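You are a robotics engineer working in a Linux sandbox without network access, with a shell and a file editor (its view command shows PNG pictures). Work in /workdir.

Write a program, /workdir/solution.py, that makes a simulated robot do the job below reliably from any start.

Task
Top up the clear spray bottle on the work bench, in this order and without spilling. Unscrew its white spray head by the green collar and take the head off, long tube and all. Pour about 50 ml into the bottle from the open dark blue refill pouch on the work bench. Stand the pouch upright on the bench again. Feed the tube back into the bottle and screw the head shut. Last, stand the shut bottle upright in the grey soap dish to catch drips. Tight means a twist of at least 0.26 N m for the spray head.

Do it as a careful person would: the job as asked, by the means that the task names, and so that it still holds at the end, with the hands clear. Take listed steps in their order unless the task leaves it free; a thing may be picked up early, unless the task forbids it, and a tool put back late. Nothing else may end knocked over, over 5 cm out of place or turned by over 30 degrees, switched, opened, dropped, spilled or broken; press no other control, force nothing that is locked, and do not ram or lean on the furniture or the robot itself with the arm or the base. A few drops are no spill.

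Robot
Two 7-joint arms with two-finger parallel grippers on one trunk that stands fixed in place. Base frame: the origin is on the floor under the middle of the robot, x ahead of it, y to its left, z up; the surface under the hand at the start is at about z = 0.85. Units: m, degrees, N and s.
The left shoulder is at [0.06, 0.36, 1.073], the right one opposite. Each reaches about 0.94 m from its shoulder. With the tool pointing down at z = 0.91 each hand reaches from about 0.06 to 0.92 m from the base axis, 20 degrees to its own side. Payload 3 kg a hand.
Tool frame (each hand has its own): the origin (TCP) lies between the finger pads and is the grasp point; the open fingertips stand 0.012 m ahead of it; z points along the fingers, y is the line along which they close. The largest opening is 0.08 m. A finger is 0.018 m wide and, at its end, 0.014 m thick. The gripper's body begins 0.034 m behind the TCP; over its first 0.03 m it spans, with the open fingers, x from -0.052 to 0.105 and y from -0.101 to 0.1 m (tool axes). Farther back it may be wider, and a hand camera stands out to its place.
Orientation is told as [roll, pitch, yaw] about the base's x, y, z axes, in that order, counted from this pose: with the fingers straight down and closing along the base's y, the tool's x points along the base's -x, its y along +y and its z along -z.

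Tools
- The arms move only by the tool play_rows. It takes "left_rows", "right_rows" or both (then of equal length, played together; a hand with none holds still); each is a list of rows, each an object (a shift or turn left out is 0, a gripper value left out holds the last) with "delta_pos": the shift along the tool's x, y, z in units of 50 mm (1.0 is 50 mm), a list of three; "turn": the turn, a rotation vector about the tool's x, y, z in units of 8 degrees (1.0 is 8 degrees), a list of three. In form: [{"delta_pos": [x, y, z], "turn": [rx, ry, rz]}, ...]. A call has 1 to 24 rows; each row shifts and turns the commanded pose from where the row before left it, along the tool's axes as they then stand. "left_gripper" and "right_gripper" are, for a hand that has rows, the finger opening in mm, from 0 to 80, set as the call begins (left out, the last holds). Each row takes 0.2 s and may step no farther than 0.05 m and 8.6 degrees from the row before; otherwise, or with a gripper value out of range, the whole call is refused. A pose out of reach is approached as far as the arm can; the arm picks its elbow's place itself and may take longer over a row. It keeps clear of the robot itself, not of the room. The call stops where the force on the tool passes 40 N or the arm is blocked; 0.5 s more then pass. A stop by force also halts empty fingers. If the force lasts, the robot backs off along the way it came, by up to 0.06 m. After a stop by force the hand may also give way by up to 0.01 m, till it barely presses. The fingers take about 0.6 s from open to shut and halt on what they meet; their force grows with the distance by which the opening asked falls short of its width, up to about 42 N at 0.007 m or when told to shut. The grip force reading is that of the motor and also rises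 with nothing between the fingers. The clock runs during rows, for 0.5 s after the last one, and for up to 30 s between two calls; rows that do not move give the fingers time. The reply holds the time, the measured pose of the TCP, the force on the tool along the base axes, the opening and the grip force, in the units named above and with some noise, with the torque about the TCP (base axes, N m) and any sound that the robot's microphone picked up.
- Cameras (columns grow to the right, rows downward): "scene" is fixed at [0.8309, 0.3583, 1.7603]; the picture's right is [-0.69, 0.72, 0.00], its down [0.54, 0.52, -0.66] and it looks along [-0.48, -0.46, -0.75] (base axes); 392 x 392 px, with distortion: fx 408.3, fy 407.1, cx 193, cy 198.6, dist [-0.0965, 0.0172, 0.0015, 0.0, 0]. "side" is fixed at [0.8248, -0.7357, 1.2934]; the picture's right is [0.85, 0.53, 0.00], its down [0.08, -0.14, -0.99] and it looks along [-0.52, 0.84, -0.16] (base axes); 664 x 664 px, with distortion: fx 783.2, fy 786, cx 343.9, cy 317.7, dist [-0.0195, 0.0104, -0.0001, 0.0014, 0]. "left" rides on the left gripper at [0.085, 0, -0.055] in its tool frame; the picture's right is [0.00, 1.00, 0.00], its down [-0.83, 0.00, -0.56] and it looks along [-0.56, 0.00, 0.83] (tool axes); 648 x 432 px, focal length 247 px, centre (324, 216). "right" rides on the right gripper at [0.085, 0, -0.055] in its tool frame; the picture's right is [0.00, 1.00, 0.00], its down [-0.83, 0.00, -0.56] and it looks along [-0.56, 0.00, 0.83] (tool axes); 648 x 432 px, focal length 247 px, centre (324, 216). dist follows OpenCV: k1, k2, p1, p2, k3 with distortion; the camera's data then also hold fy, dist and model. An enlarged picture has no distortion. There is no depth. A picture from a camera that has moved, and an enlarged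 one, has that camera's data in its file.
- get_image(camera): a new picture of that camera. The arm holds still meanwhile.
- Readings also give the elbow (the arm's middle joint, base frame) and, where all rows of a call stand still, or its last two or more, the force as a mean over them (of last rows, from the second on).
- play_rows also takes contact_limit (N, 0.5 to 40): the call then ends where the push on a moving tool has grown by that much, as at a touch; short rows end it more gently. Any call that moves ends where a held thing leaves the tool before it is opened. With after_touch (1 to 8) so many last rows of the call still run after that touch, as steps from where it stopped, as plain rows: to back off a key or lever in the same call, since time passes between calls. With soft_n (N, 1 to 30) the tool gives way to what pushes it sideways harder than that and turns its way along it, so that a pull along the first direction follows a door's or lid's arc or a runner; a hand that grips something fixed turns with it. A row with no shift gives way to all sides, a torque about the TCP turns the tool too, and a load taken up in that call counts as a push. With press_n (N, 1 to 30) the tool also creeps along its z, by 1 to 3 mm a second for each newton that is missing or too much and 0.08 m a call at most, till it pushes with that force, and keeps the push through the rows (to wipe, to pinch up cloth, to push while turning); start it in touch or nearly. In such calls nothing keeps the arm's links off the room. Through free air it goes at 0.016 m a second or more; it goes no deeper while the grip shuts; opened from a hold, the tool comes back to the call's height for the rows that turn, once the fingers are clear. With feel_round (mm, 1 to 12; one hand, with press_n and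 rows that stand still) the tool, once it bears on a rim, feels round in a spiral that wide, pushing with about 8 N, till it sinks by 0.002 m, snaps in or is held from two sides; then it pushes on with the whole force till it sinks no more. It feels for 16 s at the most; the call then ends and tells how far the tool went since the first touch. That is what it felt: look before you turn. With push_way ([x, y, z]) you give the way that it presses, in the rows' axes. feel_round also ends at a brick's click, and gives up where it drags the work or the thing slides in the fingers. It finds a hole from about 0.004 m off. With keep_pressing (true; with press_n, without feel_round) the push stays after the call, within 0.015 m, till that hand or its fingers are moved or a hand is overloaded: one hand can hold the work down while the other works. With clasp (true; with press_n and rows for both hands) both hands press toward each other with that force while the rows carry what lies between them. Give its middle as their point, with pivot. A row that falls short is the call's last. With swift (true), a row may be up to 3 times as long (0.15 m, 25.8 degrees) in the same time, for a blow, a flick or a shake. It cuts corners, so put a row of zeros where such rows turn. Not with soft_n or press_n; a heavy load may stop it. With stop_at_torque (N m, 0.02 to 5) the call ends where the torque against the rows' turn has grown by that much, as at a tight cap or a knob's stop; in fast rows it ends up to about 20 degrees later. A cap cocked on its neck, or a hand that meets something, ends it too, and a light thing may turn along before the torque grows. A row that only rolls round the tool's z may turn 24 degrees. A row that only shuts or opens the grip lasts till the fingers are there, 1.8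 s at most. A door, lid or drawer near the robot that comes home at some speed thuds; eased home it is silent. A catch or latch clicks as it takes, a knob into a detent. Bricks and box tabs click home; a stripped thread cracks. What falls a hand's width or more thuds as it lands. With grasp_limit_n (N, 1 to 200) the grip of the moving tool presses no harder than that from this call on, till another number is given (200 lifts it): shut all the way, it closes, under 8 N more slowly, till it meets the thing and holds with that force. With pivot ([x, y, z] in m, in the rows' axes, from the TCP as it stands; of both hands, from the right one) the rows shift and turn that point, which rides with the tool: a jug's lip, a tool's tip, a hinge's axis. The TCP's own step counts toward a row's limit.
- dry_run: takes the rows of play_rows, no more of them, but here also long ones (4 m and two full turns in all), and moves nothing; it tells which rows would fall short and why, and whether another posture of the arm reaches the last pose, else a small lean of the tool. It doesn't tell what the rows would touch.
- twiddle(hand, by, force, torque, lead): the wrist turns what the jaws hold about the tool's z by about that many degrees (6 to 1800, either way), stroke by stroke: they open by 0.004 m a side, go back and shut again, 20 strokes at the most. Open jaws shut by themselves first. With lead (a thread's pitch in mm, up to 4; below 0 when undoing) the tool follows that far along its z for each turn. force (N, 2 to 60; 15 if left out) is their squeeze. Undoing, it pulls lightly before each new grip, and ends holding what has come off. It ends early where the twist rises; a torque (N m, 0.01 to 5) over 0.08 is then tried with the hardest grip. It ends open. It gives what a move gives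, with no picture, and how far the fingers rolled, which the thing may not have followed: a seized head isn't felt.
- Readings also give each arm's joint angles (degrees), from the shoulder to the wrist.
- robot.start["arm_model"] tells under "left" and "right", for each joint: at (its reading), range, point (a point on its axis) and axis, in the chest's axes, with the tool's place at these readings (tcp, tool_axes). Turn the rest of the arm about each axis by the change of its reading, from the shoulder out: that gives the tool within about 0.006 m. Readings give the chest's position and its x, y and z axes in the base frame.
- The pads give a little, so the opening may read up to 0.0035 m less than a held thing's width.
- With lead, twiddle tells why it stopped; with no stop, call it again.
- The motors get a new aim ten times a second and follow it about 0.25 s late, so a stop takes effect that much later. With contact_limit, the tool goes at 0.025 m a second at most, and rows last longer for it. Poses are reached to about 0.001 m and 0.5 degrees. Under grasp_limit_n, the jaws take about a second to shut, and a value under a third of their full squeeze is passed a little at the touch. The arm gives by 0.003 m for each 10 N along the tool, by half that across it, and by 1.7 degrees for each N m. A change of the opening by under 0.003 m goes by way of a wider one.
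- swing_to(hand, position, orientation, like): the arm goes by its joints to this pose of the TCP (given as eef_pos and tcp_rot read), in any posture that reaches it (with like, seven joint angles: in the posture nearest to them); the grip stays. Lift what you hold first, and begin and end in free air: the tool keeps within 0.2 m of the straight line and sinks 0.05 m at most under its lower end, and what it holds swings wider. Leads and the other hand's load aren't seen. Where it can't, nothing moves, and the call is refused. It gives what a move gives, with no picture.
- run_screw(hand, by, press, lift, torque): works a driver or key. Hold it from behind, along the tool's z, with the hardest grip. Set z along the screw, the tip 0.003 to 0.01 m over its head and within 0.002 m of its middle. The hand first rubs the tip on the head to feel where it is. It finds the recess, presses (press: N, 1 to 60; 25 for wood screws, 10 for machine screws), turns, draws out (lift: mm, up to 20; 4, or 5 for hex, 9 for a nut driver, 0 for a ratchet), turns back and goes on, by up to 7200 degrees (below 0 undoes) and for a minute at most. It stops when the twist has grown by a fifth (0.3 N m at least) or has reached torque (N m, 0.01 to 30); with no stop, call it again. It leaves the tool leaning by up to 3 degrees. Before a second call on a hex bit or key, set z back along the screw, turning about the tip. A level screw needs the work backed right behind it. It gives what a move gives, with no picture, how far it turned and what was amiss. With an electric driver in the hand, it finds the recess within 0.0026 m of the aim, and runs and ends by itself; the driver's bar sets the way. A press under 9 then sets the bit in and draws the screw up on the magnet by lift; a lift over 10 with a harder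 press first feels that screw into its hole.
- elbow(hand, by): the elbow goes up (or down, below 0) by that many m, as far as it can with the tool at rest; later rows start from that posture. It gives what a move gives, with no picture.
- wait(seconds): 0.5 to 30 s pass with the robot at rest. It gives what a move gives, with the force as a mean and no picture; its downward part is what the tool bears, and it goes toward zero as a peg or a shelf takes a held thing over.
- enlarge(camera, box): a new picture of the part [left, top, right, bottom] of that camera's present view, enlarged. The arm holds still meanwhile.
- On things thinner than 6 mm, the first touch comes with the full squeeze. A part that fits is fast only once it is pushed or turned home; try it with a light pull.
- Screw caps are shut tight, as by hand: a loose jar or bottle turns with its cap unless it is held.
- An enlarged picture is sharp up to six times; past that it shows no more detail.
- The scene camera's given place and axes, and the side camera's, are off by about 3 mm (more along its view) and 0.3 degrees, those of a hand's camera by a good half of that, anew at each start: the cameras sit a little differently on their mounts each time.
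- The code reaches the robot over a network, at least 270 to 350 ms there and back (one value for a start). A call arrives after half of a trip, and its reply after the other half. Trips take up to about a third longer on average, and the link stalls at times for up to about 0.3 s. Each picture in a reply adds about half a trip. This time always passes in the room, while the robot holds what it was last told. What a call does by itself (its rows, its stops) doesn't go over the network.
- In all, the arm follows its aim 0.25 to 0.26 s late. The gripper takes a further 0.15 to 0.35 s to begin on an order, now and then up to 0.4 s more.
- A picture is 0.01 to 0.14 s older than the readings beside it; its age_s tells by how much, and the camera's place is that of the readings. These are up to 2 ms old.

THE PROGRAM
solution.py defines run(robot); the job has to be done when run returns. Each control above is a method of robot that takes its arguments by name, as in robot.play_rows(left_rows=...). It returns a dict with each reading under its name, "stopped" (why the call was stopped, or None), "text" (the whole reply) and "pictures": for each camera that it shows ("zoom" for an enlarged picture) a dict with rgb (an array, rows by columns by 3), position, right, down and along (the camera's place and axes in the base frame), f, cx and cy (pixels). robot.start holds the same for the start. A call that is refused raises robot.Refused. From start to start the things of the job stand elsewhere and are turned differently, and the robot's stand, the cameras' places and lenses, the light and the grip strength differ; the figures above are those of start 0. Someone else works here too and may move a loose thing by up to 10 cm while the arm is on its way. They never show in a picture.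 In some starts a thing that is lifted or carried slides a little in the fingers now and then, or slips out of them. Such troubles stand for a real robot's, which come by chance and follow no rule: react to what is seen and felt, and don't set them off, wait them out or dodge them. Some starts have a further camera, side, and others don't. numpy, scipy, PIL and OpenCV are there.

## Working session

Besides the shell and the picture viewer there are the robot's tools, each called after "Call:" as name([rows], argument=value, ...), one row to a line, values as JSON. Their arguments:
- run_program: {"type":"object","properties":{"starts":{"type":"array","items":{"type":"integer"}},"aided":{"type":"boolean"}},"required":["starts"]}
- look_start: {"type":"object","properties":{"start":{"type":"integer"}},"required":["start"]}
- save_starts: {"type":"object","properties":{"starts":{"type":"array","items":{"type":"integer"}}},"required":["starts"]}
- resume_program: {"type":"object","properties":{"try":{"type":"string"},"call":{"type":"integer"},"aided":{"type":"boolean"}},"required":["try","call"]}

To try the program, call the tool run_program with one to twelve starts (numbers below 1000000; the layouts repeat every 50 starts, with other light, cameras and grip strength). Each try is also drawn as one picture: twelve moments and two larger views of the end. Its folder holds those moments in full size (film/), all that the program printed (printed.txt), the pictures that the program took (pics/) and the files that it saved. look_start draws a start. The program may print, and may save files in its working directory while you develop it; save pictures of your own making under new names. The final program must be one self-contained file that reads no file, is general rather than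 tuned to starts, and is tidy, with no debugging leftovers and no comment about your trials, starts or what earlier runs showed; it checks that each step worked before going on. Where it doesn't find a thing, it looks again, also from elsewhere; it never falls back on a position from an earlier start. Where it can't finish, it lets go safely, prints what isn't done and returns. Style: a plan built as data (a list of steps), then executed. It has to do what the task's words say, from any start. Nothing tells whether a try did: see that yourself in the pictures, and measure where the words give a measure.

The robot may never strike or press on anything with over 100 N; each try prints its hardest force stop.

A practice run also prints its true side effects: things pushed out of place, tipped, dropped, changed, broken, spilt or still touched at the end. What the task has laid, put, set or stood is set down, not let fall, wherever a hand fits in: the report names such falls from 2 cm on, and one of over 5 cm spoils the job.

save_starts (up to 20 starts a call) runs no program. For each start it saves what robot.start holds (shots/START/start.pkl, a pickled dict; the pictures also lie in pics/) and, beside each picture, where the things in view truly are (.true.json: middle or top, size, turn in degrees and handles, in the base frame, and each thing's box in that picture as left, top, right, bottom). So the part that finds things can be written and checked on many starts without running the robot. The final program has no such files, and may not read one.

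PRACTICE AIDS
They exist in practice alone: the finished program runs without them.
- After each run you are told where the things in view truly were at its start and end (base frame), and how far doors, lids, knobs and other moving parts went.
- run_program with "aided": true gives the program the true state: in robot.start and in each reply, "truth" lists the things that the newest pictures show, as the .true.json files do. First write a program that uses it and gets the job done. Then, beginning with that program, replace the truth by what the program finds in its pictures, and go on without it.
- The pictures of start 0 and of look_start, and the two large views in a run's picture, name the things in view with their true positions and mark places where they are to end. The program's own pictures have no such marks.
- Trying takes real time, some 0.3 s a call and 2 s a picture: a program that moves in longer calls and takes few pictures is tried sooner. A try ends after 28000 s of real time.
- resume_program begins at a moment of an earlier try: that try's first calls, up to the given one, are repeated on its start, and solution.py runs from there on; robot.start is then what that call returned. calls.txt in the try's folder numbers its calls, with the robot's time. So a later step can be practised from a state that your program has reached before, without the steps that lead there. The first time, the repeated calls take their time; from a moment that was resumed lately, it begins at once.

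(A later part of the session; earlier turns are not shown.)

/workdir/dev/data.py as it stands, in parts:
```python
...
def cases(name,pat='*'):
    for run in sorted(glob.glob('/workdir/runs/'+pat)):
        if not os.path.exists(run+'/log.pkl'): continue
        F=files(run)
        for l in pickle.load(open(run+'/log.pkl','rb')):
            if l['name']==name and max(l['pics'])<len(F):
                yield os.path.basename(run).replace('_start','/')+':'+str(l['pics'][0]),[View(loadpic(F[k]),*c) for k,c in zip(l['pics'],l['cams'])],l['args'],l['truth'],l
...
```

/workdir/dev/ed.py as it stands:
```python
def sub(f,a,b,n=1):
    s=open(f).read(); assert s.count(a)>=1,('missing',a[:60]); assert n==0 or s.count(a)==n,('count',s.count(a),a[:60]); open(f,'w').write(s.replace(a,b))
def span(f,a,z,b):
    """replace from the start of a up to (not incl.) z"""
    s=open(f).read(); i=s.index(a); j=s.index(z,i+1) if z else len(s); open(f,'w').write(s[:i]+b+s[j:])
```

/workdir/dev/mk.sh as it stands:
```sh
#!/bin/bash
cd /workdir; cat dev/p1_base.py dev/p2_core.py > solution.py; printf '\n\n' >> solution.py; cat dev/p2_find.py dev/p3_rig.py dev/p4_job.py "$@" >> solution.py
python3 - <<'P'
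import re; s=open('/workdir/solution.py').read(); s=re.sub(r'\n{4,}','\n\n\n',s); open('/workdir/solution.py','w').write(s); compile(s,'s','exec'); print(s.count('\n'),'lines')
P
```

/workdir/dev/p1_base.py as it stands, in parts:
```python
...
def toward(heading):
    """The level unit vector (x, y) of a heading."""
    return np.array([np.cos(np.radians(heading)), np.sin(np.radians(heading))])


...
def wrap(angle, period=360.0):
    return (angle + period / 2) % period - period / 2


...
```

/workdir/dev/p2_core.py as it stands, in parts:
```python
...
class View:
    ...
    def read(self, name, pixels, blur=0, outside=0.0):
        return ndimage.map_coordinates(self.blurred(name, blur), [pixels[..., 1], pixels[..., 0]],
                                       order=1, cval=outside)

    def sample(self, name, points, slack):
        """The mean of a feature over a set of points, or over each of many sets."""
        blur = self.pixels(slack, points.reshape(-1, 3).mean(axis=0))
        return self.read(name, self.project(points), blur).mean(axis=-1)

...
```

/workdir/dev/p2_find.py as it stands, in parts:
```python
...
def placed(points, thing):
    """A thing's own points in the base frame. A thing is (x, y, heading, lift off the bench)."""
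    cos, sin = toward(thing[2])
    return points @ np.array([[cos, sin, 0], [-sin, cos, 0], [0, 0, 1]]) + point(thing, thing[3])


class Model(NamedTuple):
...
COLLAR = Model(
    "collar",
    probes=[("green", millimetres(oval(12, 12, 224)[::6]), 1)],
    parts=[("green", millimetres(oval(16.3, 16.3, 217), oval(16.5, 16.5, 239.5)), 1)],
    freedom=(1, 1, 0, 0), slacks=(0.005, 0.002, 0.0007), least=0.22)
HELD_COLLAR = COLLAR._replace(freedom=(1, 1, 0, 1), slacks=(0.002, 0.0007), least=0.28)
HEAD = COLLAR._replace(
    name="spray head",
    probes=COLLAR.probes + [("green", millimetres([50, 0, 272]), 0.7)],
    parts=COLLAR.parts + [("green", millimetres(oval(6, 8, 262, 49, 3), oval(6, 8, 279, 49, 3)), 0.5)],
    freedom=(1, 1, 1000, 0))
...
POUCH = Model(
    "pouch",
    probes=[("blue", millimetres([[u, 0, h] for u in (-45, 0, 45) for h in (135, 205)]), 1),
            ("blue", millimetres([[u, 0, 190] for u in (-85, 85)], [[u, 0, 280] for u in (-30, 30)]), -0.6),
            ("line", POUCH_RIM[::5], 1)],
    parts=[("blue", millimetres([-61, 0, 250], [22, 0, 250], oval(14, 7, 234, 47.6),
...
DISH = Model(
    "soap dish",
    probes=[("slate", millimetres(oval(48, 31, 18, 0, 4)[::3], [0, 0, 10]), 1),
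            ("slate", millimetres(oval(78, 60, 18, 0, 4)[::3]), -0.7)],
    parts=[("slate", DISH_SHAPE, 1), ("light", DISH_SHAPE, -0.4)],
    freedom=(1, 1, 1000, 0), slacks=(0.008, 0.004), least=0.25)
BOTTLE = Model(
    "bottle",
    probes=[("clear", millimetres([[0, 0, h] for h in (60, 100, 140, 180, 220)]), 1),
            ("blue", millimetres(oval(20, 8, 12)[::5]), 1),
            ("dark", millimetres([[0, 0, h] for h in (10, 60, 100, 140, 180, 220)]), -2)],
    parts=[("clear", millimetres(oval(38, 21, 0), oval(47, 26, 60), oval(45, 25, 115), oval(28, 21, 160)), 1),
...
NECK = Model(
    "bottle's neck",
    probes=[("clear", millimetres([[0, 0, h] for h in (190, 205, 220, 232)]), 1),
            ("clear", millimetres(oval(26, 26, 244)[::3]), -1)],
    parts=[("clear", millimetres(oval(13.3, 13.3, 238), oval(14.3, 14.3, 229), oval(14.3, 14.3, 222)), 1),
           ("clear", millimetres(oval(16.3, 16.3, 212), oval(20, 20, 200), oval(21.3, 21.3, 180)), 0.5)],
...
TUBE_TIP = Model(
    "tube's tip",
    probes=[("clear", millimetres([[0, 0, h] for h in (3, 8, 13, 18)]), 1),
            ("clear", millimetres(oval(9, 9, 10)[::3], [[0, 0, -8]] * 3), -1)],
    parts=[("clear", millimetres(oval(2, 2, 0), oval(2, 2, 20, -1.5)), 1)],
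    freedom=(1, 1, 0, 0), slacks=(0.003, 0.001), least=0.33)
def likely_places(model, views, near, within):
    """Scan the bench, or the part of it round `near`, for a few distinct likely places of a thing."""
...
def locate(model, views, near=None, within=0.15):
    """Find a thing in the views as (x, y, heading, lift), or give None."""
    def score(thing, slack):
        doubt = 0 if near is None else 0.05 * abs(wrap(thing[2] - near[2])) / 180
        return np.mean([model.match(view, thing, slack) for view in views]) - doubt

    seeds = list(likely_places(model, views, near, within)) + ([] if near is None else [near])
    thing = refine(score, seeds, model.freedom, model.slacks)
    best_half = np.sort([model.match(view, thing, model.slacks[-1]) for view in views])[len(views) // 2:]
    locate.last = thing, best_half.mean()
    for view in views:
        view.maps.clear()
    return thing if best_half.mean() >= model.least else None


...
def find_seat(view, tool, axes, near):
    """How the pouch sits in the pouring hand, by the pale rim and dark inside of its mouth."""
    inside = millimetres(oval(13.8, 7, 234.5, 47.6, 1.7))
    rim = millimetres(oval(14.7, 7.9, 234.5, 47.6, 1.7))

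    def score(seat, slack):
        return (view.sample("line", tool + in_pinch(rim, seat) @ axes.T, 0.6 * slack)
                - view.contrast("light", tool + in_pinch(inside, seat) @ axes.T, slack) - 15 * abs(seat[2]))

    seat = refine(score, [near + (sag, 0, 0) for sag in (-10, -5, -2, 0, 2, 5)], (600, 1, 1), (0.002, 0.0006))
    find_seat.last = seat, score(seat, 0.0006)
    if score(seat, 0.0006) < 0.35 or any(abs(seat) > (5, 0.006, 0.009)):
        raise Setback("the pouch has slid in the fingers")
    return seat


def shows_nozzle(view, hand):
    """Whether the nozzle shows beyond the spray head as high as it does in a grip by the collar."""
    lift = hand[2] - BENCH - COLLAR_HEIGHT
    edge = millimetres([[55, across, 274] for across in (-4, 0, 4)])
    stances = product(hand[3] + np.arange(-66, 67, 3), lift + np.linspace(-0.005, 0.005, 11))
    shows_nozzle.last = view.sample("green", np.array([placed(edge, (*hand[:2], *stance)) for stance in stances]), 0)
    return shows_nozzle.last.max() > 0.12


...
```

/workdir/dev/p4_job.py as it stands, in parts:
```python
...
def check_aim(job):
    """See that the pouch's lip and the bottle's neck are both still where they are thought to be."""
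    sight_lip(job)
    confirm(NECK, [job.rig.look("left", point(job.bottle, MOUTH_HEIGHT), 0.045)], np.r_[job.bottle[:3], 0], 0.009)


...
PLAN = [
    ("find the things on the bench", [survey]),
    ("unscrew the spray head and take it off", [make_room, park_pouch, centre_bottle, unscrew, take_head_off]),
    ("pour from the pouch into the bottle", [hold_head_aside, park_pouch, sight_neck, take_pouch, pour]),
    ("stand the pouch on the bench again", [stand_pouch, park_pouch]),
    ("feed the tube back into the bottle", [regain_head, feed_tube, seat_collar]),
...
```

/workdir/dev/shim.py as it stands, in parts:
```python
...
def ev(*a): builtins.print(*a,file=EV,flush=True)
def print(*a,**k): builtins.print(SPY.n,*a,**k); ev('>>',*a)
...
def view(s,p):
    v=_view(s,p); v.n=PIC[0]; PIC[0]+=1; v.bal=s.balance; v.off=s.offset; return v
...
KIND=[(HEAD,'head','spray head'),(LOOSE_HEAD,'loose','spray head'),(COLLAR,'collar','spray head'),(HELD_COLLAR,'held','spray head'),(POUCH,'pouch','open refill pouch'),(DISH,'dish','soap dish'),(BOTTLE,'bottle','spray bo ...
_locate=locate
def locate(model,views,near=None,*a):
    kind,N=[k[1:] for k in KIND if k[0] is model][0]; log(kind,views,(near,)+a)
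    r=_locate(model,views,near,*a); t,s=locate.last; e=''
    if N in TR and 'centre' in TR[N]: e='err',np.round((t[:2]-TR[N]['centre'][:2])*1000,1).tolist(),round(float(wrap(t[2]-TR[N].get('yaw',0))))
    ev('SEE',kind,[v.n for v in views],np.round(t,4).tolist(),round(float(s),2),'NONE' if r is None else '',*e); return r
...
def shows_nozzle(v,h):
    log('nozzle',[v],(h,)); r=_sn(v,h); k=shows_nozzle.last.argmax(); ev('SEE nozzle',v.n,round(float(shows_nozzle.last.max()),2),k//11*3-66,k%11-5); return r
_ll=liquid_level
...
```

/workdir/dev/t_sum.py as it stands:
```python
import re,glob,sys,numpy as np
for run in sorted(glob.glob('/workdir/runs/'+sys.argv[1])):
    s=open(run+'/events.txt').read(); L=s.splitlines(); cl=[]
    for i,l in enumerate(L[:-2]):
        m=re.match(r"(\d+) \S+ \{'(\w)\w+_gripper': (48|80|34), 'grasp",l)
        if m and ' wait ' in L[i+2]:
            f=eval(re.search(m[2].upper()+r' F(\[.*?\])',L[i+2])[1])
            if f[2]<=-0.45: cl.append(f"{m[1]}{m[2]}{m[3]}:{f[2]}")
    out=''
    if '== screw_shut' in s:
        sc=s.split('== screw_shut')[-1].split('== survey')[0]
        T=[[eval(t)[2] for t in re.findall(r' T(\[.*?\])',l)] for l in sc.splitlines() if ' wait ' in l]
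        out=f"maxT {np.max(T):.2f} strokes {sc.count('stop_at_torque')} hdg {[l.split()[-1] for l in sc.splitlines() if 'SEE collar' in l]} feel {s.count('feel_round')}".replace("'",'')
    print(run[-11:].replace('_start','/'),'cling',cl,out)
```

View /workdir/tmp/a.png

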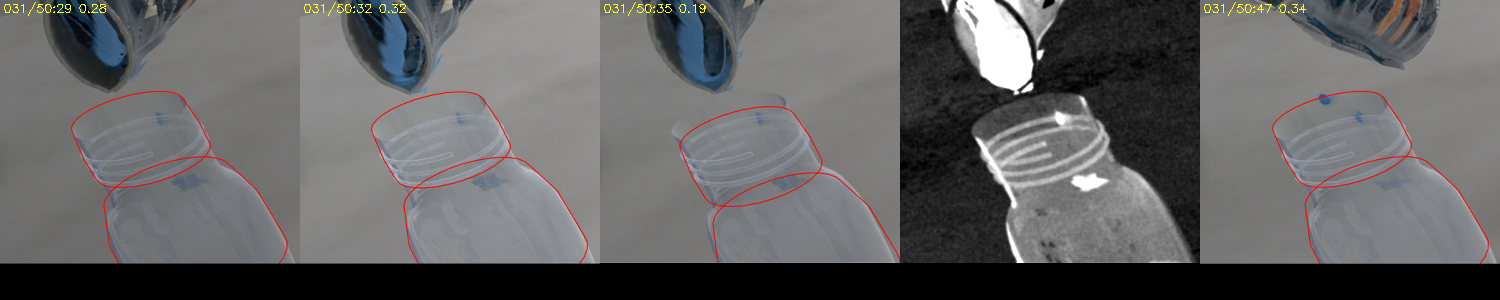

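```bash
cd /workdir/dev; python3 - <<'E'
from ed import *
F='p2_find.py'
sub(F,'''    seeds = list(likely_places(model, views, near, within)) + ([] if near is None else [near])
    thing = refine(score, seeds, model.freedom, model.slacks)
''','''    known = [] if near is None else [near]
    thing = refine(score, [*likely_places(model, views, near, within), *known], model.freedom, model.slacks)
    thing = refine(score, [thing, *known], model.freedom, model.slacks[-1:])
''')
sub(F,"    locate.last = thing, best_half.mean()\n","")
sub(F,"    find_seat.last = seat, score(seat, 0.0006)\n","")
sub(F,'''    shows_nozzle.last = view.sample("green", np.array([placed(edge, (*hand[:2], *stance)) for stance in stances]), 0)
    return shows_nozzle.last.max() > 0.12
''','''    edges = np.array([placed(edge, (*hand[:2], *stance)) for stance in stances])
    return view.sample("green", edges, 0).max() > 0.12
''')
sub('p4_job.py',"np.r_[job.bottle[:3], 0], 0.009)","np.r_[job.bottle[:3], 0], 0.013)")
W='''LAST=[0,0]; _refine=refine
def refine(score,seeds,freedom,slacks):
    r=_refine(score,seeds,freedom,slacks); LAST[:]=r,score(r,slacks[-1]); return r
'''
S='shim.py'
sub(S,"_locate=locate\n",W+"_locate=locate\n")
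sub(S,"t,s=locate.last","t,s=LAST"); sub(S,"find_seat.last","LAST",0)
sub(S,"k=shows_nozzle.last.argmax(); ev('SEE nozzle',v.n,round(float(shows_nozzle.last.max()),2),k//11*3-66,k%11-5)","ev('SEE nozzle',v.n,r)")
open('data.py','a').write(W+"locate.last=find_seat.last=LAST\n")
E
cat > t_same.py <<'E'
exec(open('/workdir/dev/data.py').read())
K=dict(head=HEAD,collar=COLLAR,held=HELD_COLLAR,pouch=POUCH,dish=DISH,bottle=BOTTLE,neck=NECK,tip=TUBE_TIP)
N=dict(head='spray head',collar='spray head',held='spray head',pouch='open refill pouch',dish='soap dish',bottle='spray bottle',neck='spray bottle',tip='spray bottle')
H=[]; _r2=refine
def refine(*a): r=_r2(*a); H.append(tuple(LAST)); return r
for kind in sys.argv[2:]:
    c=0
    for n,V,a,T,l in cases(kind,sys.argv[1]):
        if a[0] is None: continue
        locate(K[kind],V,*a); (r0,s0),(r,s)=H[-2:]; c+=1
        if norm(r0[:2]-r[:2])>0.0015 or abs(r0[2]-r[2])>2: print(kind,n,'%.2f %.2f'%(s0,s),1000*(r0[:2]-T[N[kind]]['centre'][:2]),round(wrap(r0[2]-T[N[kind]]['yaw'],180)),1000*(r[:2]-T[N[kind]]['centre'][:2]),round(wrap(r[2]-T[N[kind]]['yaw'],180)))
    print(kind,c)
E
python3 t_same.py '031*' neck collar held tip > ../tmp/w1.txt 2>&1 & python3 t_same.py '031*' head pouch dish bottle > ../tmp/w2.txt 2>&1; wait; cat ../tmp/w1.txt ../tmp/w2.txt; ./mk.sh dev/shim.py
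```

```text
neck 031/50:35 0.19 0.29 [ 0.1 12.5] 79 [ 0.2 -0.1] 79
neck 146
collar 224
held 12
tip 13
head 34
pouch 031/51:5 0.47 0.49 [2.1 0.2] 5 [-1.   1.1] 0
pouch 031/53:5 0.50 0.53 [ 1.4 -0.5] 4 [-1.8  0.3] -1
pouch 031/58:5 0.45 0.48 [2.3 0.4] 5 [-1.1  1.3] 0
pouch 031/68:8 0.48 0.48 [3.1 0.1] 4 [0.9 0.8] 1
pouch 031/85:5 0.46 0.48 [ 3.5 -0.4] 5 [0.  0.2] 0
pouch 79
dish 12
bottle 031/61:0 0.12 0.14 [13.1 -2.2] -10 [1.9 2.5] 7
bottle 33
1455 lines
```

Call:
run_program(starts=[113,214,315,417,519,620,721,822,926,1027,1128,1229], aided=true)

```text
start 113: the program ran to its end; ended at 793 s after 403 calls; force stops 0; side effects: none; picture: runs/032_start113/film.png
truly, at the start (base frame, m): spray bottle middle [0.43, 0.086, 0.969], turned -90.0 degrees; open refill pouch middle [0.358, -0.127, 0.975], turned -78.0 degrees; bench top top [0.585, 0.03, 0.85], turned -90.0 degrees; soap dish middle [0.597, 0.266, 0.862], turned -109.0 degrees; spray head middle [0.43, 0.085, 0.999], turned -90.0 degrees; spray nozzle middle [0.43, 0.038, 1.12], turned to 90.0 degrees (shut 0.0, open 90.0); trigger middle [0.43, 0.052, 1.088], turned to -0.0 degrees (shut 0.0, open 19.0); mouthwash bottle middle [0.87, -0.01, 1.448], turned -89.0 degrees; junior shampoo bottle middle [0.87, 0.22, 1.439], turned -80.0 degrees; shower gel bottle middle [0.87, 0.11, 1.43], turned -98.0 degrees
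truly, at the end (base frame, m): spray bottle middle [0.598, 0.265, 0.978], turned -94.0 degrees; open refill pouch middle [0.39, -0.416, 0.975], turned 80.0 degrees; bench top top [0.585, 0.03, 0.85], turned -90.0 degrees; soap dish middle [0.597, 0.266, 0.862], turned -109.0 degrees; spray nozzle middle [0.587, 0.218, 1.129], turned to 90.0 degrees (shut 0.0, open 90.0); spray head middle [0.598, 0.265, 1.009], turned -104.0 degrees; trigger middle [0.59, 0.233, 1.098], turned to -0.0 degrees (shut 0.0, open 19.0)
truly, parts that move: spray nozzle turns from 0 (shut) to 90 (open) degrees: 90 at the start, 90 to 90 on the way, 90 at the end; trigger turns from 0 (shut) to 19 (open) degrees: -0 at the start, -0 to -0 on the way, -0 at the end; middle bench drawer slides from 0 (shut) to 340 (open) mm: 0 at the start, 0 to 0 on the way, 0 at the end; right bench drawer slides from 0 (shut) to 340 (open) mm: 0 at the start, 0 to 0 on the way, 0 at the end; soap dispenser pump slides from 0 (shut) to 13 (open) mm: -0 at the start, -0 to -0 on the way, -0 at the end
403 Done: poured about 49 ml.

start 214: the program ran to its end; ended at 801 s after 396 calls; force stops 0; side effects: none; picture: runs/032_start214/film.png
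truly, at the start (base frame, m): spray bottle middle [0.48, 0.057, 0.969], turned -90.0 degrees; open refill pouch middle [0.466, -0.166, 0.975], turned -57.0 degrees; bench top top [0.635, -0.02, 0.85], turned -90.0 degrees; soap dish middle [0.702, -0.075, 0.862], turned 48.0 degrees; spray head middle [0.48, 0.056, 0.999], turned -90.0 degrees; spray nozzle middle [0.48, 0.009, 1.12], turned to 90.0 degrees (shut 0.0, open 90.0); trigger middle [0.48, 0.023, 1.088], turned to -0.0 degrees (shut 0.0, open 19.0)
truly, at the end (base frame, m): spray bottle middle [0.701, -0.077, 0.978], turned -122.0 degrees; open refill pouch middle [0.402, -0.418, 0.975], turned 82.0 degrees; bench top top [0.635, -0.02, 0.85], turned -90.0 degrees; soap dish middle [0.702, -0.075, 0.862], turned 48.0 degrees
truly, parts that move: spray nozzle turns from 0 (shut) to 90 (open) degrees: 90 at the start, 90 to 90 on the way, 90 at the end; trigger turns from 0 (shut) to 19 (open) degrees: -0 at the start, -0 to -0 on the way, -0 at the end; middle bench drawer slides from 0 (shut) to 340 (open) mm: 0 at the start, 0 to 0 on the way, 0 at the end; right bench drawer slides from 0 (shut) to 340 (open) mm: 0 at the start, 0 to 0 on the way, 0 at the end; junior shampoo bottle flip lid turns from 0 (shut) to 150 (open) degrees: -0 at the start, -0 to -0 on the way, -0 at the end
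396 Done: poured about 51 ml.

start 315: the program ran to its end; ended at 880 s after 464 calls; force stops 0; side effects: none; picture: runs/032_start315/film.png
truly, at the start (base frame, m): spray bottle middle [0.48, 0.139, 0.969], turned -90.0 degrees; open refill pouch middle [0.508, -0.179, 0.975], turned -46.0 degrees; bench top top [0.635, -0.02, 0.85], turned -90.0 degrees; soap dish middle [0.655, 0.105, 0.862], turned -13.0 degrees; spray head middle [0.48, 0.139, 0.999], turned -90.0 degrees; spray nozzle middle [0.48, 0.091, 1.12], turned to 90.0 degrees (shut 0.0, open 90.0); trigger middle [0.48, 0.106, 1.088], turned to -0.0 degrees (shut 0.0, open 19.0); soda crystals tub middle [0.92, 0.33, 1.405], turned -89.0 degrees; junior shampoo bottle middle [0.92, 0.17, 1.439], turned -80.0 degrees; shower gel bottle middle [0.92, 0.06, 1.43], turned -98.0 degrees
truly, at the end (base frame, m): spray bottle middle [0.655, 0.104, 0.978], turned 8.0 degrees; open refill pouch middle [0.399, -0.423, 0.975], turned 81.0 degrees; bench top top [0.635, -0.02, 0.85], turned -90.0 degrees; soap dish middle [0.655, 0.105, 0.862], turned -13.0 degrees
truly, parts that move: spray nozzle turns from 0 (shut) to 90 (open) degrees: 90 at the start, 90 to 90 on the way, 90 at the end; trigger turns from 0 (shut) to 19 (open) degrees: -0 at the start, -0 to -0 on the way, -0 at the end; middle bench drawer slides from 0 (shut) to 340 (open) mm: 0 at the start, 0 to 0 on the way, 0 at the end; right bench drawer slides from 0 (shut) to 340 (open) mm: 0 at the start, 0 to 0 on the way, 0 at the end
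134 Setback: the right hand has lost its hold.
464 Done: poured about 51 ml.

start 417: the program ran to its end; ended at 761 s after 397 calls; force stops 0; side effects: none; picture: runs/032_start417/film.png
truly, at the start (base frame, m): spray bottle middle [0.478, 0.1, 0.969], turned -90.0 degrees; open refill pouch middle [0.43, -0.086, 0.975], turned -141.0 degrees; bench top top [0.585, -0.02, 0.85], turned -90.0 degrees; soap dish middle [0.702, 0.074, 0.862], turned -1.0 degrees; spray head middle [0.478, 0.099, 0.999], turned -90.0 degrees; spray nozzle middle [0.478, 0.052, 1.12], turned to 90.0 degrees (shut 0.0, open 90.0); trigger middle [0.478, 0.066, 1.088], turned to -0.0 degrees (shut 0.0, open 19.0); junior shampoo bottle middle [0.87, 0.17, 1.439], turned -80.0 degrees; soda crystals tub middle [0.87, 0.33, 1.405], turned -89.0 degrees
truly, at the end (base frame, m): spray bottle middle [0.703, 0.073, 0.978], turned 3.0 degrees; open refill pouch middle [0.398, -0.414, 0.975], turned 81.0 degrees; bench top top [0.585, -0.02, 0.85], turned -90.0 degrees; soap dish middle [0.702, 0.074, 0.862], turned -1.0 degrees
truly, parts that move: spray nozzle turns from 0 (shut) to 90 (open) degrees: 90 at the start, 90 to 90 on the way, 90 at the end; trigger turns from 0 (shut) to 19 (open) degrees: -0 at the start, -0 to -0 on the way, -0 at the end; middle bench drawer slides from 0 (shut) to 340 (open) mm: 0 at the start, 0 to 0 on the way, 0 at the end
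397 Done: poured about 49 ml.

start 519: the program ran to its end; ended at 809 s after 433 calls; force stops 0; side effects: none; picture: runs/032_start519/film.png
truly, at the start (base frame, m): spray bottle middle [0.48, 0.159, 0.969], turned -90.0 degrees; open refill pouch middle [0.515, -0.19, 0.975], turned 39.0 degrees; bench top top [0.635, -0.02, 0.85], turned -90.0 degrees; soap dish middle [0.72, 0.158, 0.862], turned 79.0 degrees; spray nozzle middle [0.48, 0.111, 1.12], turned to 90.0 degrees (shut 0.0, open 90.0); spray head middle [0.48, 0.158, 0.999], turned -90.0 degrees; trigger middle [0.48, 0.125, 1.088], turned to -0.0 degrees (shut 0.0, open 19.0)
truly, at the end (base frame, m): spray bottle middle [0.722, 0.161, 0.978], turned -87.0 degrees; open refill pouch middle [0.402, -0.413, 0.975], turned 80.0 degrees; bench top top [0.635, -0.02, 0.85], turned -90.0 degrees; soap dish middle [0.72, 0.158, 0.862], turned 79.0 degrees
truly, parts that move: spray nozzle turns from 0 (shut) to 90 (open) degrees: 90 at the start, 90 to 90 on the way, 90 at the end; trigger turns from 0 (shut) to 19 (open) degrees: -0 at the start, -0 to -0 on the way, -0 at the end; middle bench drawer slides from 0 (shut) to 340 (open) mm: 0 at the start, 0 to 0 on the way, 0 at the end; right bench drawer slides from 0 (shut) to 340 (open) mm: 0 at the start, 0 to 0 on the way, 0 at the end; soap dispenser pump slides from 0 (shut) to 13 (open) mm: -0 at the start, -0 to -0 on the way, -0 at the end; junior shampoo bottle flip lid turns from 0 (shut) to 150 (open) degrees: -0 at the start, -0 to -0 on the way, -0 at the end
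433 Done: poured about 51 ml.

start 620: the program ran to its end; ended at 743 s after 393 calls; force stops 0; side effects: none; picture: runs/032_start620/film.png
truly, at the start (base frame, m): spray bottle middle [0.486, 0.1, 0.969], turned -90.0 degrees; open refill pouch middle [0.6, -0.08, 0.975], turned 63.0 degrees; bench top top [0.585, -0.02, 0.85], turned -90.0 degrees; soap dish middle [0.695, 0.1, 0.862], turned 168.0 degrees; spray head middle [0.486, 0.1, 0.999], turned -90.0 degrees; spray nozzle middle [0.486, 0.052, 1.12], turned to 90.0 degrees (shut 0.0, open 90.0); trigger middle [0.486, 0.067, 1.088], turned to -0.0 degrees (shut 0.0, open 19.0); clay mask jar middle [0.87, -0.19, 1.367], turned -80.0 degrees; lid middle [0.87, -0.19, 1.39], turned -80.0 degrees; mouthwash bottle middle [0.87, -0.06, 1.448], turned -89.0 degrees; junior shampoo bottle middle [0.87, 0.17, 1.439], turned -80.0 degrees
truly, at the end (base frame, m): spray bottle middle [0.694, 0.098, 0.978], turned -8.0 degrees; open refill pouch middle [0.398, -0.415, 0.975], turned 81.0 degrees; bench top top [0.585, -0.02, 0.85], turned -90.0 degrees; soap dish middle [0.695, 0.1, 0.862], turned 168.0 degrees
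truly, parts that move: spray nozzle turns from 0 (shut) to 90 (open) degrees: 90 at the start, 90 to 90 on the way, 90 at the end; trigger turns from 0 (shut) to 19 (open) degrees: -0 at the start, -0 to -0 on the way, -0 at the end; middle bench drawer slides from 0 (shut) to 340 (open) mm: 0 at the start, 0 to 0 on the way, 0 at the end; right bench drawer slides from 0 (shut) to 340 (open) mm: 0 at the start, 0 to 0 on the way, 0 at the end; junior shampoo bottle flip lid turns from 0 (shut) to 150 (open) degrees: -0 at the start, -0 to -0 on the way, -0 at the end; shower gel bottle flip lid turns from 0 (shut) to 150 (open) degrees: -0 at the start, -0 to -0 on the way, -0 at the end
393 Done: poured about 51 ml.

start 721: the program ran to its end; ended at 805 s after 412 calls; force stops 0; side effects: none; picture: runs/032_start721/film.png
truly, at the start (base frame, m): spray bottle middle [0.411, 0.05, 0.969], turned -90.0 degrees; open refill pouch middle [0.349, -0.122, 0.975], turned -66.0 degrees; bench top top [0.635, -0.07, 0.85], turned -90.0 degrees; soap dish middle [0.529, 0.142, 0.862], turned 128.0 degrees; spray nozzle middle [0.411, 0.002, 1.12], turned to 90.0 degrees (shut 0.0, open 90.0); spray head middle [0.411, 0.05, 0.999], turned -90.0 degrees; trigger middle [0.411, 0.017, 1.088], turned to -0.0 degrees (shut 0.0, open 19.0); soda crystals tub middle [0.92, 0.28, 1.405], turned -89.0 degrees; junior shampoo bottle middle [0.92, 0.12, 1.439], turned -80.0 degrees; lid middle [0.92, 0.28, 1.466], turned -89.0 degrees
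truly, at the end (base frame, m): spray bottle middle [0.527, 0.141, 0.978], turned -43.0 degrees; open refill pouch middle [0.403, -0.415, 0.975], turned 82.0 degrees; bench top top [0.635, -0.07, 0.85], turned -90.0 degrees; soap dish middle [0.529, 0.142, 0.862], turned 128.0 degrees; spray head middle [0.527, 0.14, 1.009], turned -52.0 degrees; spray nozzle middle [0.557, 0.103, 1.129], turned to 90.0 degrees (shut 0.0, open 90.0)
truly, parts that move: spray nozzle turns from 0 (shut) to 90 (open) degrees: 90 at the start, 90 to 90 on the way, 90 at the end; trigger turns from 0 (shut) to 19 (open) degrees: -0 at the start, -0 to -0 on the way, -0 at the end; middle bench drawer slides from 0 (shut) to 340 (open) mm: 0 at the start, 0 to 0 on the way, 0 at the end; left bench drawer slides from 0 (shut) to 340 (open) mm: 0 at the start, 0 to 0 on the way, 0 at the end
412 Done: poured about 50 ml.

start 822: the program ran to its end; ended at 785 s after 382 calls; force stops 0; side effects: none; picture: runs/032_start822/film.png
truly, at the start (base frame, m): spray bottle middle [0.491, 0.05, 0.969], turned -90.0 degrees; open refill pouch middle [0.368, -0.102, 0.975], turned -58.0 degrees; bench top top [0.585, -0.07, 0.85], turned -90.0 degrees; soap dish middle [0.651, -0.033, 0.862], turned -19.0 degrees; spray nozzle middle [0.491, 0.002, 1.12], turned to 90.0 degrees (shut 0.0, open 90.0); spray head middle [0.491, 0.05, 0.999], turned -90.0 degrees; trigger middle [0.491, 0.017, 1.088], turned to -0.0 degrees (shut 0.0, open 19.0); mouthwash bottle middle [0.87, -0.11, 1.448], turned -89.0 degrees; shower gel bottle middle [0.87, 0.01, 1.43], turned -98.0 degrees
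truly, at the end (base frame, m): spray bottle middle [0.651, -0.033, 0.978], turned -13.0 degrees; open refill pouch middle [0.401, -0.416, 0.975], turned 81.0 degrees; bench top top [0.585, -0.07, 0.85], turned -90.0 degrees; soap dish middle [0.651, -0.033, 0.862], turned -19.0 degrees
truly, parts that move: spray nozzle turns from 0 (shut) to 90 (open) degrees: 90 at the start, 90 to 90 on the way, 90 at the end; trigger turns from 0 (shut) to 19 (open) degrees: -0 at the start, -0 to -0 on the way, -0 at the end; middle bench drawer slides from 0 (shut) to 340 (open) mm: 0 at the start, 0 to 0 on the way, 0 at the end; right bench drawer slides from 0 (shut) to 340 (open) mm: 0 at the start, 0 to 0 on the way, 0 at the end
382 Done: poured about 50 ml.

start 926: the program ran to its end; ended at 820 s after 431 calls; force stops 0; side effects: none; picture: runs/032_start926/film.png
truly, at the start (base frame, m): spray bottle middle [0.48, 0.098, 0.969], turned -90.0 degrees; open refill pouch middle [0.376, -0.353, 0.975], turned -174.0 degrees; bench top top [0.635, 0.03, 0.85], turned -90.0 degrees; soap dish middle [0.514, 0.239, 0.862], turned -142.0 degrees; spray head middle [0.48, 0.097, 0.999], turned -90.0 degrees; spray nozzle middle [0.48, 0.05, 1.12], turned to 90.0 degrees (shut 0.0, open 90.0); trigger middle [0.48, 0.064, 1.088], turned to -0.0 degrees (shut 0.0, open 19.0)
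truly, at the end (base frame, m): spray bottle middle [0.515, 0.24, 0.978], turned -116.0 degrees; open refill pouch middle [0.403, -0.415, 0.975], turned 81.0 degrees; bench top top [0.635, 0.03, 0.85], turned -90.0 degrees; soap dish middle [0.514, 0.239, 0.862], turned -142.0 degrees; spray nozzle middle [0.481, 0.207, 1.129], turned to 90.0 degrees (shut 0.0, open 90.0); spray head middle [0.515, 0.24, 1.009], turned -136.0 degrees; trigger middle [0.491, 0.217, 1.098], turned to -0.0 degrees (shut 0.0, open 19.0)
truly, parts that move: spray nozzle turns from 0 (shut) to 90 (open) degrees: 90 at the start, 90 to 90 on the way, 90 at the end; trigger turns from 0 (shut) to 19 (open) degrees: -0 at the start, -0 to -0 on the way, -0 at the end; right bench drawer slides from 0 (shut) to 340 (open) mm: 0 at the start, 0 to 0 on the way, 0 at the end; middle bench drawer slides from 0 (shut) to 340 (open) mm: 0 at the start, 0 to 0 on the way, 0 at the end; left bench drawer slides from 0 (shut) to 340 (open) mm: 0 at the start, 0 to 0 on the way, 0 at the end
431 Done: poured about 51 ml.

start 1027: the program ran to its end; ended at 816 s after 432 calls; force stops 0; side effects: none; picture: runs/032_start1027/film.png
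truly, at the start (base frame, m): spray bottle middle [0.48, 0.13, 0.969], turned -90.0 degrees; open refill pouch middle [0.503, -0.058, 0.975], turned 95.0 degrees; bench top top [0.635, -0.02, 0.85], turned -90.0 degrees; soap dish middle [0.713, 0.021, 0.862], turned -2.0 degrees; spray head middle [0.48, 0.13, 0.999], turned -90.0 degrees; spray nozzle middle [0.48, 0.082, 1.12], turned to 90.0 degrees (shut 0.0, open 90.0); trigger middle [0.48, 0.097, 1.088], turned to -0.0 degrees (shut 0.0, open 19.0)
truly, at the end (base frame, m): spray bottle middle [0.71, 0.019, 0.978], turned 2.0 degrees; open refill pouch middle [0.401, -0.415, 0.975], turned 80.0 degrees; bench top top [0.635, -0.02, 0.85], turned -90.0 degrees; soap dish middle [0.713, 0.021, 0.862], turned -2.0 degrees
truly, parts that move: spray nozzle turns from 0 (shut) to 90 (open) degrees: 90 at the start, 90 to 90 on the way, 90 at the end; trigger turns from 0 (shut) to 19 (open) degrees: -0 at the start, -0 to -0 on the way, -0 at the end; middle bench drawer slides from 0 (shut) to 340 (open) mm: 0 at the start, 0 to 0 on the way, 0 at the end; junior shampoo bottle flip lid turns from 0 (shut) to 150 (open) degrees: -0 at the start, -0 to -0 on the way, -0 at the end
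432 Done: poured about 51 ml.

start 1128: the program ran to its end; ended at 746 s after 377 calls; force stops 0; side effects: none; picture: runs/032_start1128/film.png
truly, at the start (base frame, m): spray bottle middle [0.43, 0.04, 0.969], turned -90.0 degrees; open refill pouch middle [0.365, -0.119, 0.975], turned 141.0 degrees; bench top top [0.585, -0.02, 0.85], turned -90.0 degrees; soap dish middle [0.568, 0.041, 0.862], turned 54.0 degrees; spray head middle [0.43, 0.04, 0.999], turned -90.0 degrees; spray nozzle middle [0.43, -0.008, 1.12], turned to 90.0 degrees (shut 0.0, open 90.0); trigger middle [0.43, 0.007, 1.088], turned to -0.0 degrees (shut 0.0, open 19.0)
truly, at the end (base frame, m): spray bottle middle [0.568, 0.04, 0.978], turned -119.0 degrees; open refill pouch middle [0.403, -0.406, 0.975], turned 81.0 degrees; bench top top [0.585, -0.02, 0.85], turned -90.0 degrees; soap dish middle [0.568, 0.041, 0.862], turned 54.0 degrees
truly, parts that move: spray nozzle turns from 0 (shut) to 90 (open) degrees: 90 at the start, 90 to 90 on the way, 90 at the end; trigger turns from 0 (shut) to 19 (open) degrees: -0 at the start, -0 to -0 on the way, -0 at the end; middle bench drawer slides from 0 (shut) to 340 (open) mm: 0 at the start, 0 to 0 on the way, 0 at the end
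377 Done: poured about 52 ml.

start 1229: the program ran to its end; ended at 770 s after 382 calls; force stops 0; side effects: none; picture: runs/032_start1229/film.png
truly, at the start (base frame, m): spray bottle middle [0.48, 0.019, 0.969], turned -90.0 degrees; open refill pouch middle [0.431, -0.205, 0.975], turned -49.0 degrees; bench top top [0.635, -0.02, 0.85], turned -90.0 degrees; soap dish middle [0.656, -0.088, 0.862], turned 124.0 degrees; spray head middle [0.48, 0.019, 0.999], turned -90.0 degrees; spray nozzle middle [0.48, -0.029, 1.12], turned to 90.0 degrees (shut 0.0, open 90.0); trigger middle [0.48, -0.014, 1.088], turned to -0.0 degrees (shut 0.0, open 19.0); junior shampoo bottle middle [0.92, 0.17, 1.439], turned -80.0 degrees; shower gel bottle middle [0.92, 0.06, 1.43], turned -98.0 degrees
truly, at the end (base frame, m): spray bottle middle [0.66, -0.083, 0.978], turned -50.0 degrees; open refill pouch middle [0.398, -0.416, 0.975], turned 80.0 degrees; bench top top [0.635, -0.02, 0.85], turned -90.0 degrees; soap dish middle [0.656, -0.088, 0.862], turned 124.0 degrees
truly, parts that move: spray nozzle turns from 0 (shut) to 90 (open) degrees: 90 at the start, 90 to 90 on the way, 90 at the end; trigger turns from 0 (shut) to 19 (open) degrees: -0 at the start, -0 to -0 on the way, -0 at the end; middle bench drawer slides from 0 (shut) to 340 (open) mm: 0 at the start, 0 to 0 on the way, 0 at the end; right bench drawer slides from 0 (shut) to 340 (open) mm: 0 at the start, 0 to 0 on the way, 0 at the end
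382 Done: poured about 52 ml.
```

```bash
cd /workdir/dev; python3 slides.py '032*' | grep -v ": $" | cut -c1-250; python3 t_sum.py '032*'; for r in 315 519 926 1027; do echo $r $(grep "==" ../runs/032_start$r/events.txt | awk '{printf "%s:%s ", substr($2,1,9), $3}'); done
```

```text
32_start315: 134R:ottle slid 413 t0; 233L:head slid 3 t3; 
2/1027 cling ['55l48:-0.5'] maxT 0.50 strokes 5 hdg [1, 1, 1, 0, -3, -3] feel 0
2/1128 cling [] maxT 0.46 strokes 5 hdg [0, 0, 1, 1, 0, 0] feel 0
32/113 cling [] maxT 0.48 strokes 5 hdg [7, 5, 5, 4, 4, 4] feel 0
2/1229 cling [] maxT 0.48 strokes 5 hdg [-4, -3, -4, -5, -6, -5] feel 1
32/214 cling [] maxT 0.44 strokes 5 hdg [1, 1, 1, 1, -6, -6] feel 1
32/315 cling ['287l48:-0.86'] maxT 0.48 strokes 5 hdg [18, 10, 10, 10, 5, 5] feel 1
32/417 cling [] maxT 0.45 strokes 5 hdg [7, 8, 8, -2, -2, -2] feel 0
32/519 cling [] maxT 0.46 strokes 5 hdg [1, 0, 0, 0, -1, -2] feel 1
32/620 cling [] maxT 0.48 strokes 5 hdg [-4, -4, -4, -3, -4, -4] feel 0
32/721 cling [] maxT 0.44 strokes 5 hdg [7, 7, 7, 6, 6, 6] feel 0
32/822 cling [] maxT 0.50 strokes 5 hdg [1, 1, 1, 1, 1, 1] feel 1
32/926 cling [] maxT 0.52 strokes 5 hdg [11, 7, 8, 7, 3, 4] feel 1
315 survey:0 make_room:8 park_pouc:9 centre_bo:25 unscrew:44 take_head:115 hold_head:123 park_pouc:123 sight_nec:123 take_pouc:127 hold_head:144 park_pouc:144 sight_nec:144 take_pouc:148 pour:156 stand_pou:210 park_pouc:220 regain_he:220 feed_tube:220 seat_coll:233 screw_shu:244 survey:396 into_dish:404 clear_han:461
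519 survey:0 make_room:8 park_pouc:9 centre_bo:24 unscrew:43 take_head:115 hold_head:123 park_pouc:123 sight_nec:123 take_pouc:127 pour:135 stand_pou:195 park_pouc:205 regain_he:205 feed_tube:205 seat_coll:213 screw_shu:224 survey:362 into_dish:370 clear_han:430
926 survey:0 make_room:8 park_pouc:9 centre_bo:25 unscrew:43 take_head:114 hold_head:122 park_pouc:122 sight_nec:122 take_pouc:126 pour:134 stand_pou:194 park_pouc:204 regain_he:204 feed_tube:204 seat_coll:212 screw_shu:223 survey:363 into_dish:371 clear_han:429
1027 survey:0 make_room:8 park_pouc:26 centre_bo:41 unscrew:63 take_head:135 hold_head:143 park_pouc:143 sight_nec:143 take_pouc:147 pour:155 stand_pou:215 park_pouc:225 regain_he:225 feed_tube:225 seat_coll:233 screw_shu:243 survey:363 into_dish:371 clear_han:429
```

View /workdir/runs/032_start926/film.png

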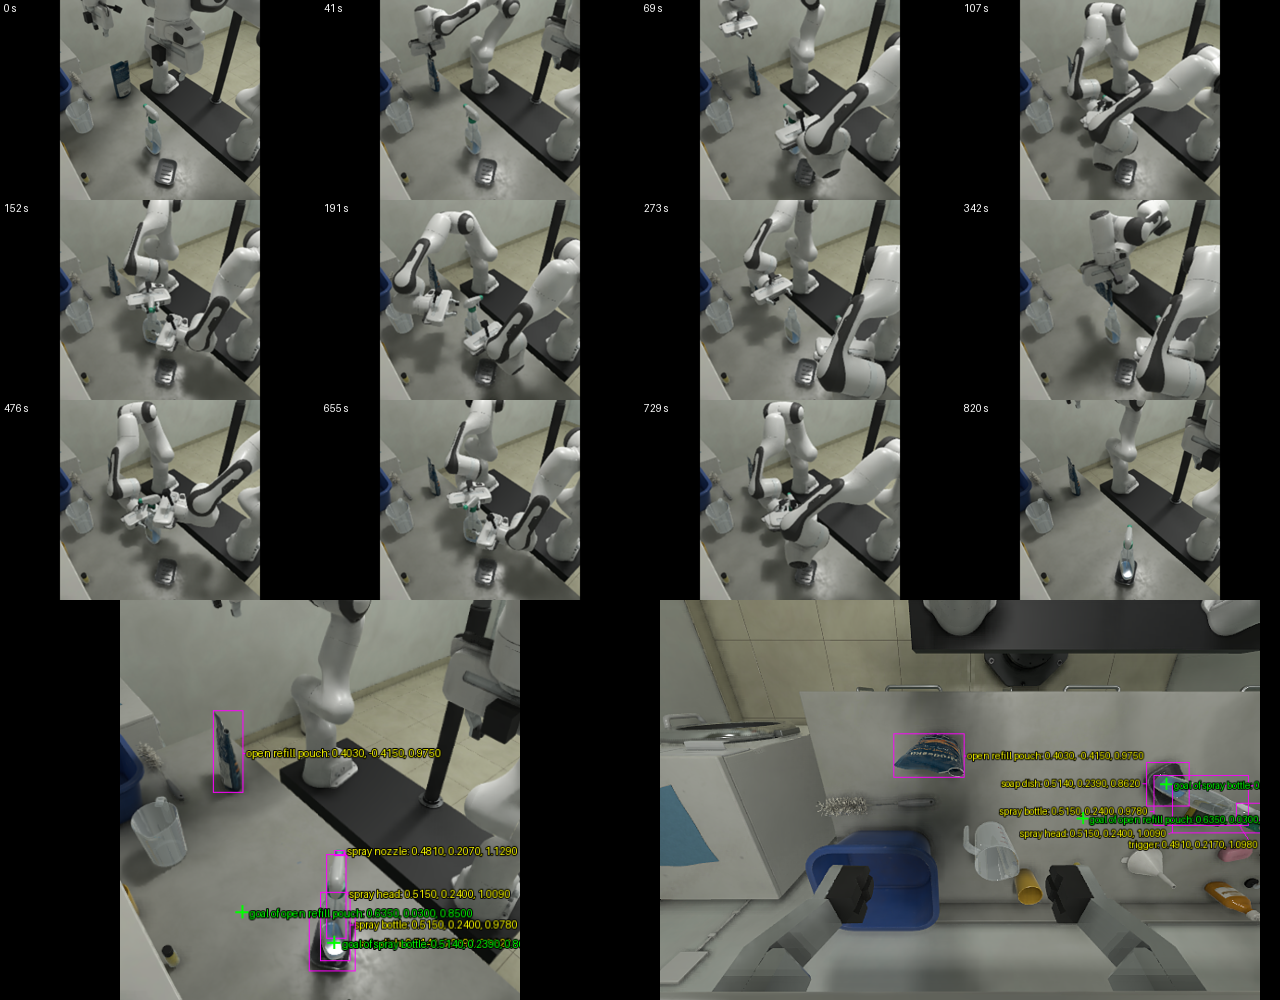

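```bash
cd /workdir/dev; cat > moved.py <<'E'

import random
def _nudge(step,attr,skip=0):
    for n,fs in PLAN:
        for i,f in enumerate(fs):
            if f.name==step:
                def g(job,f=f,c=[skip]):
                    if c[0]==0:
                        d=random.uniform(.04,.1)*toward(random.uniform(0,360)); getattr(job,attr)[:2]+=d; print('NUDGE',step,attr,d.round(3))
                    c[0]-=1; return f(job)
                g.name=step; fs[i]=g; return
_nudge('park_pouch','pouch'); _nudge('centre_bottle','bottle'); _nudge('take_pouch','pouch'); _nudge('take_pouch','bottle',1); _nudge('feed_tube','bottle'); _nudge('into_dish','bottle'); _nudge('into_dish','dish',1)
E
./mk.sh dev/shim.py dev/moved.py
```

```text
1467 lines
```

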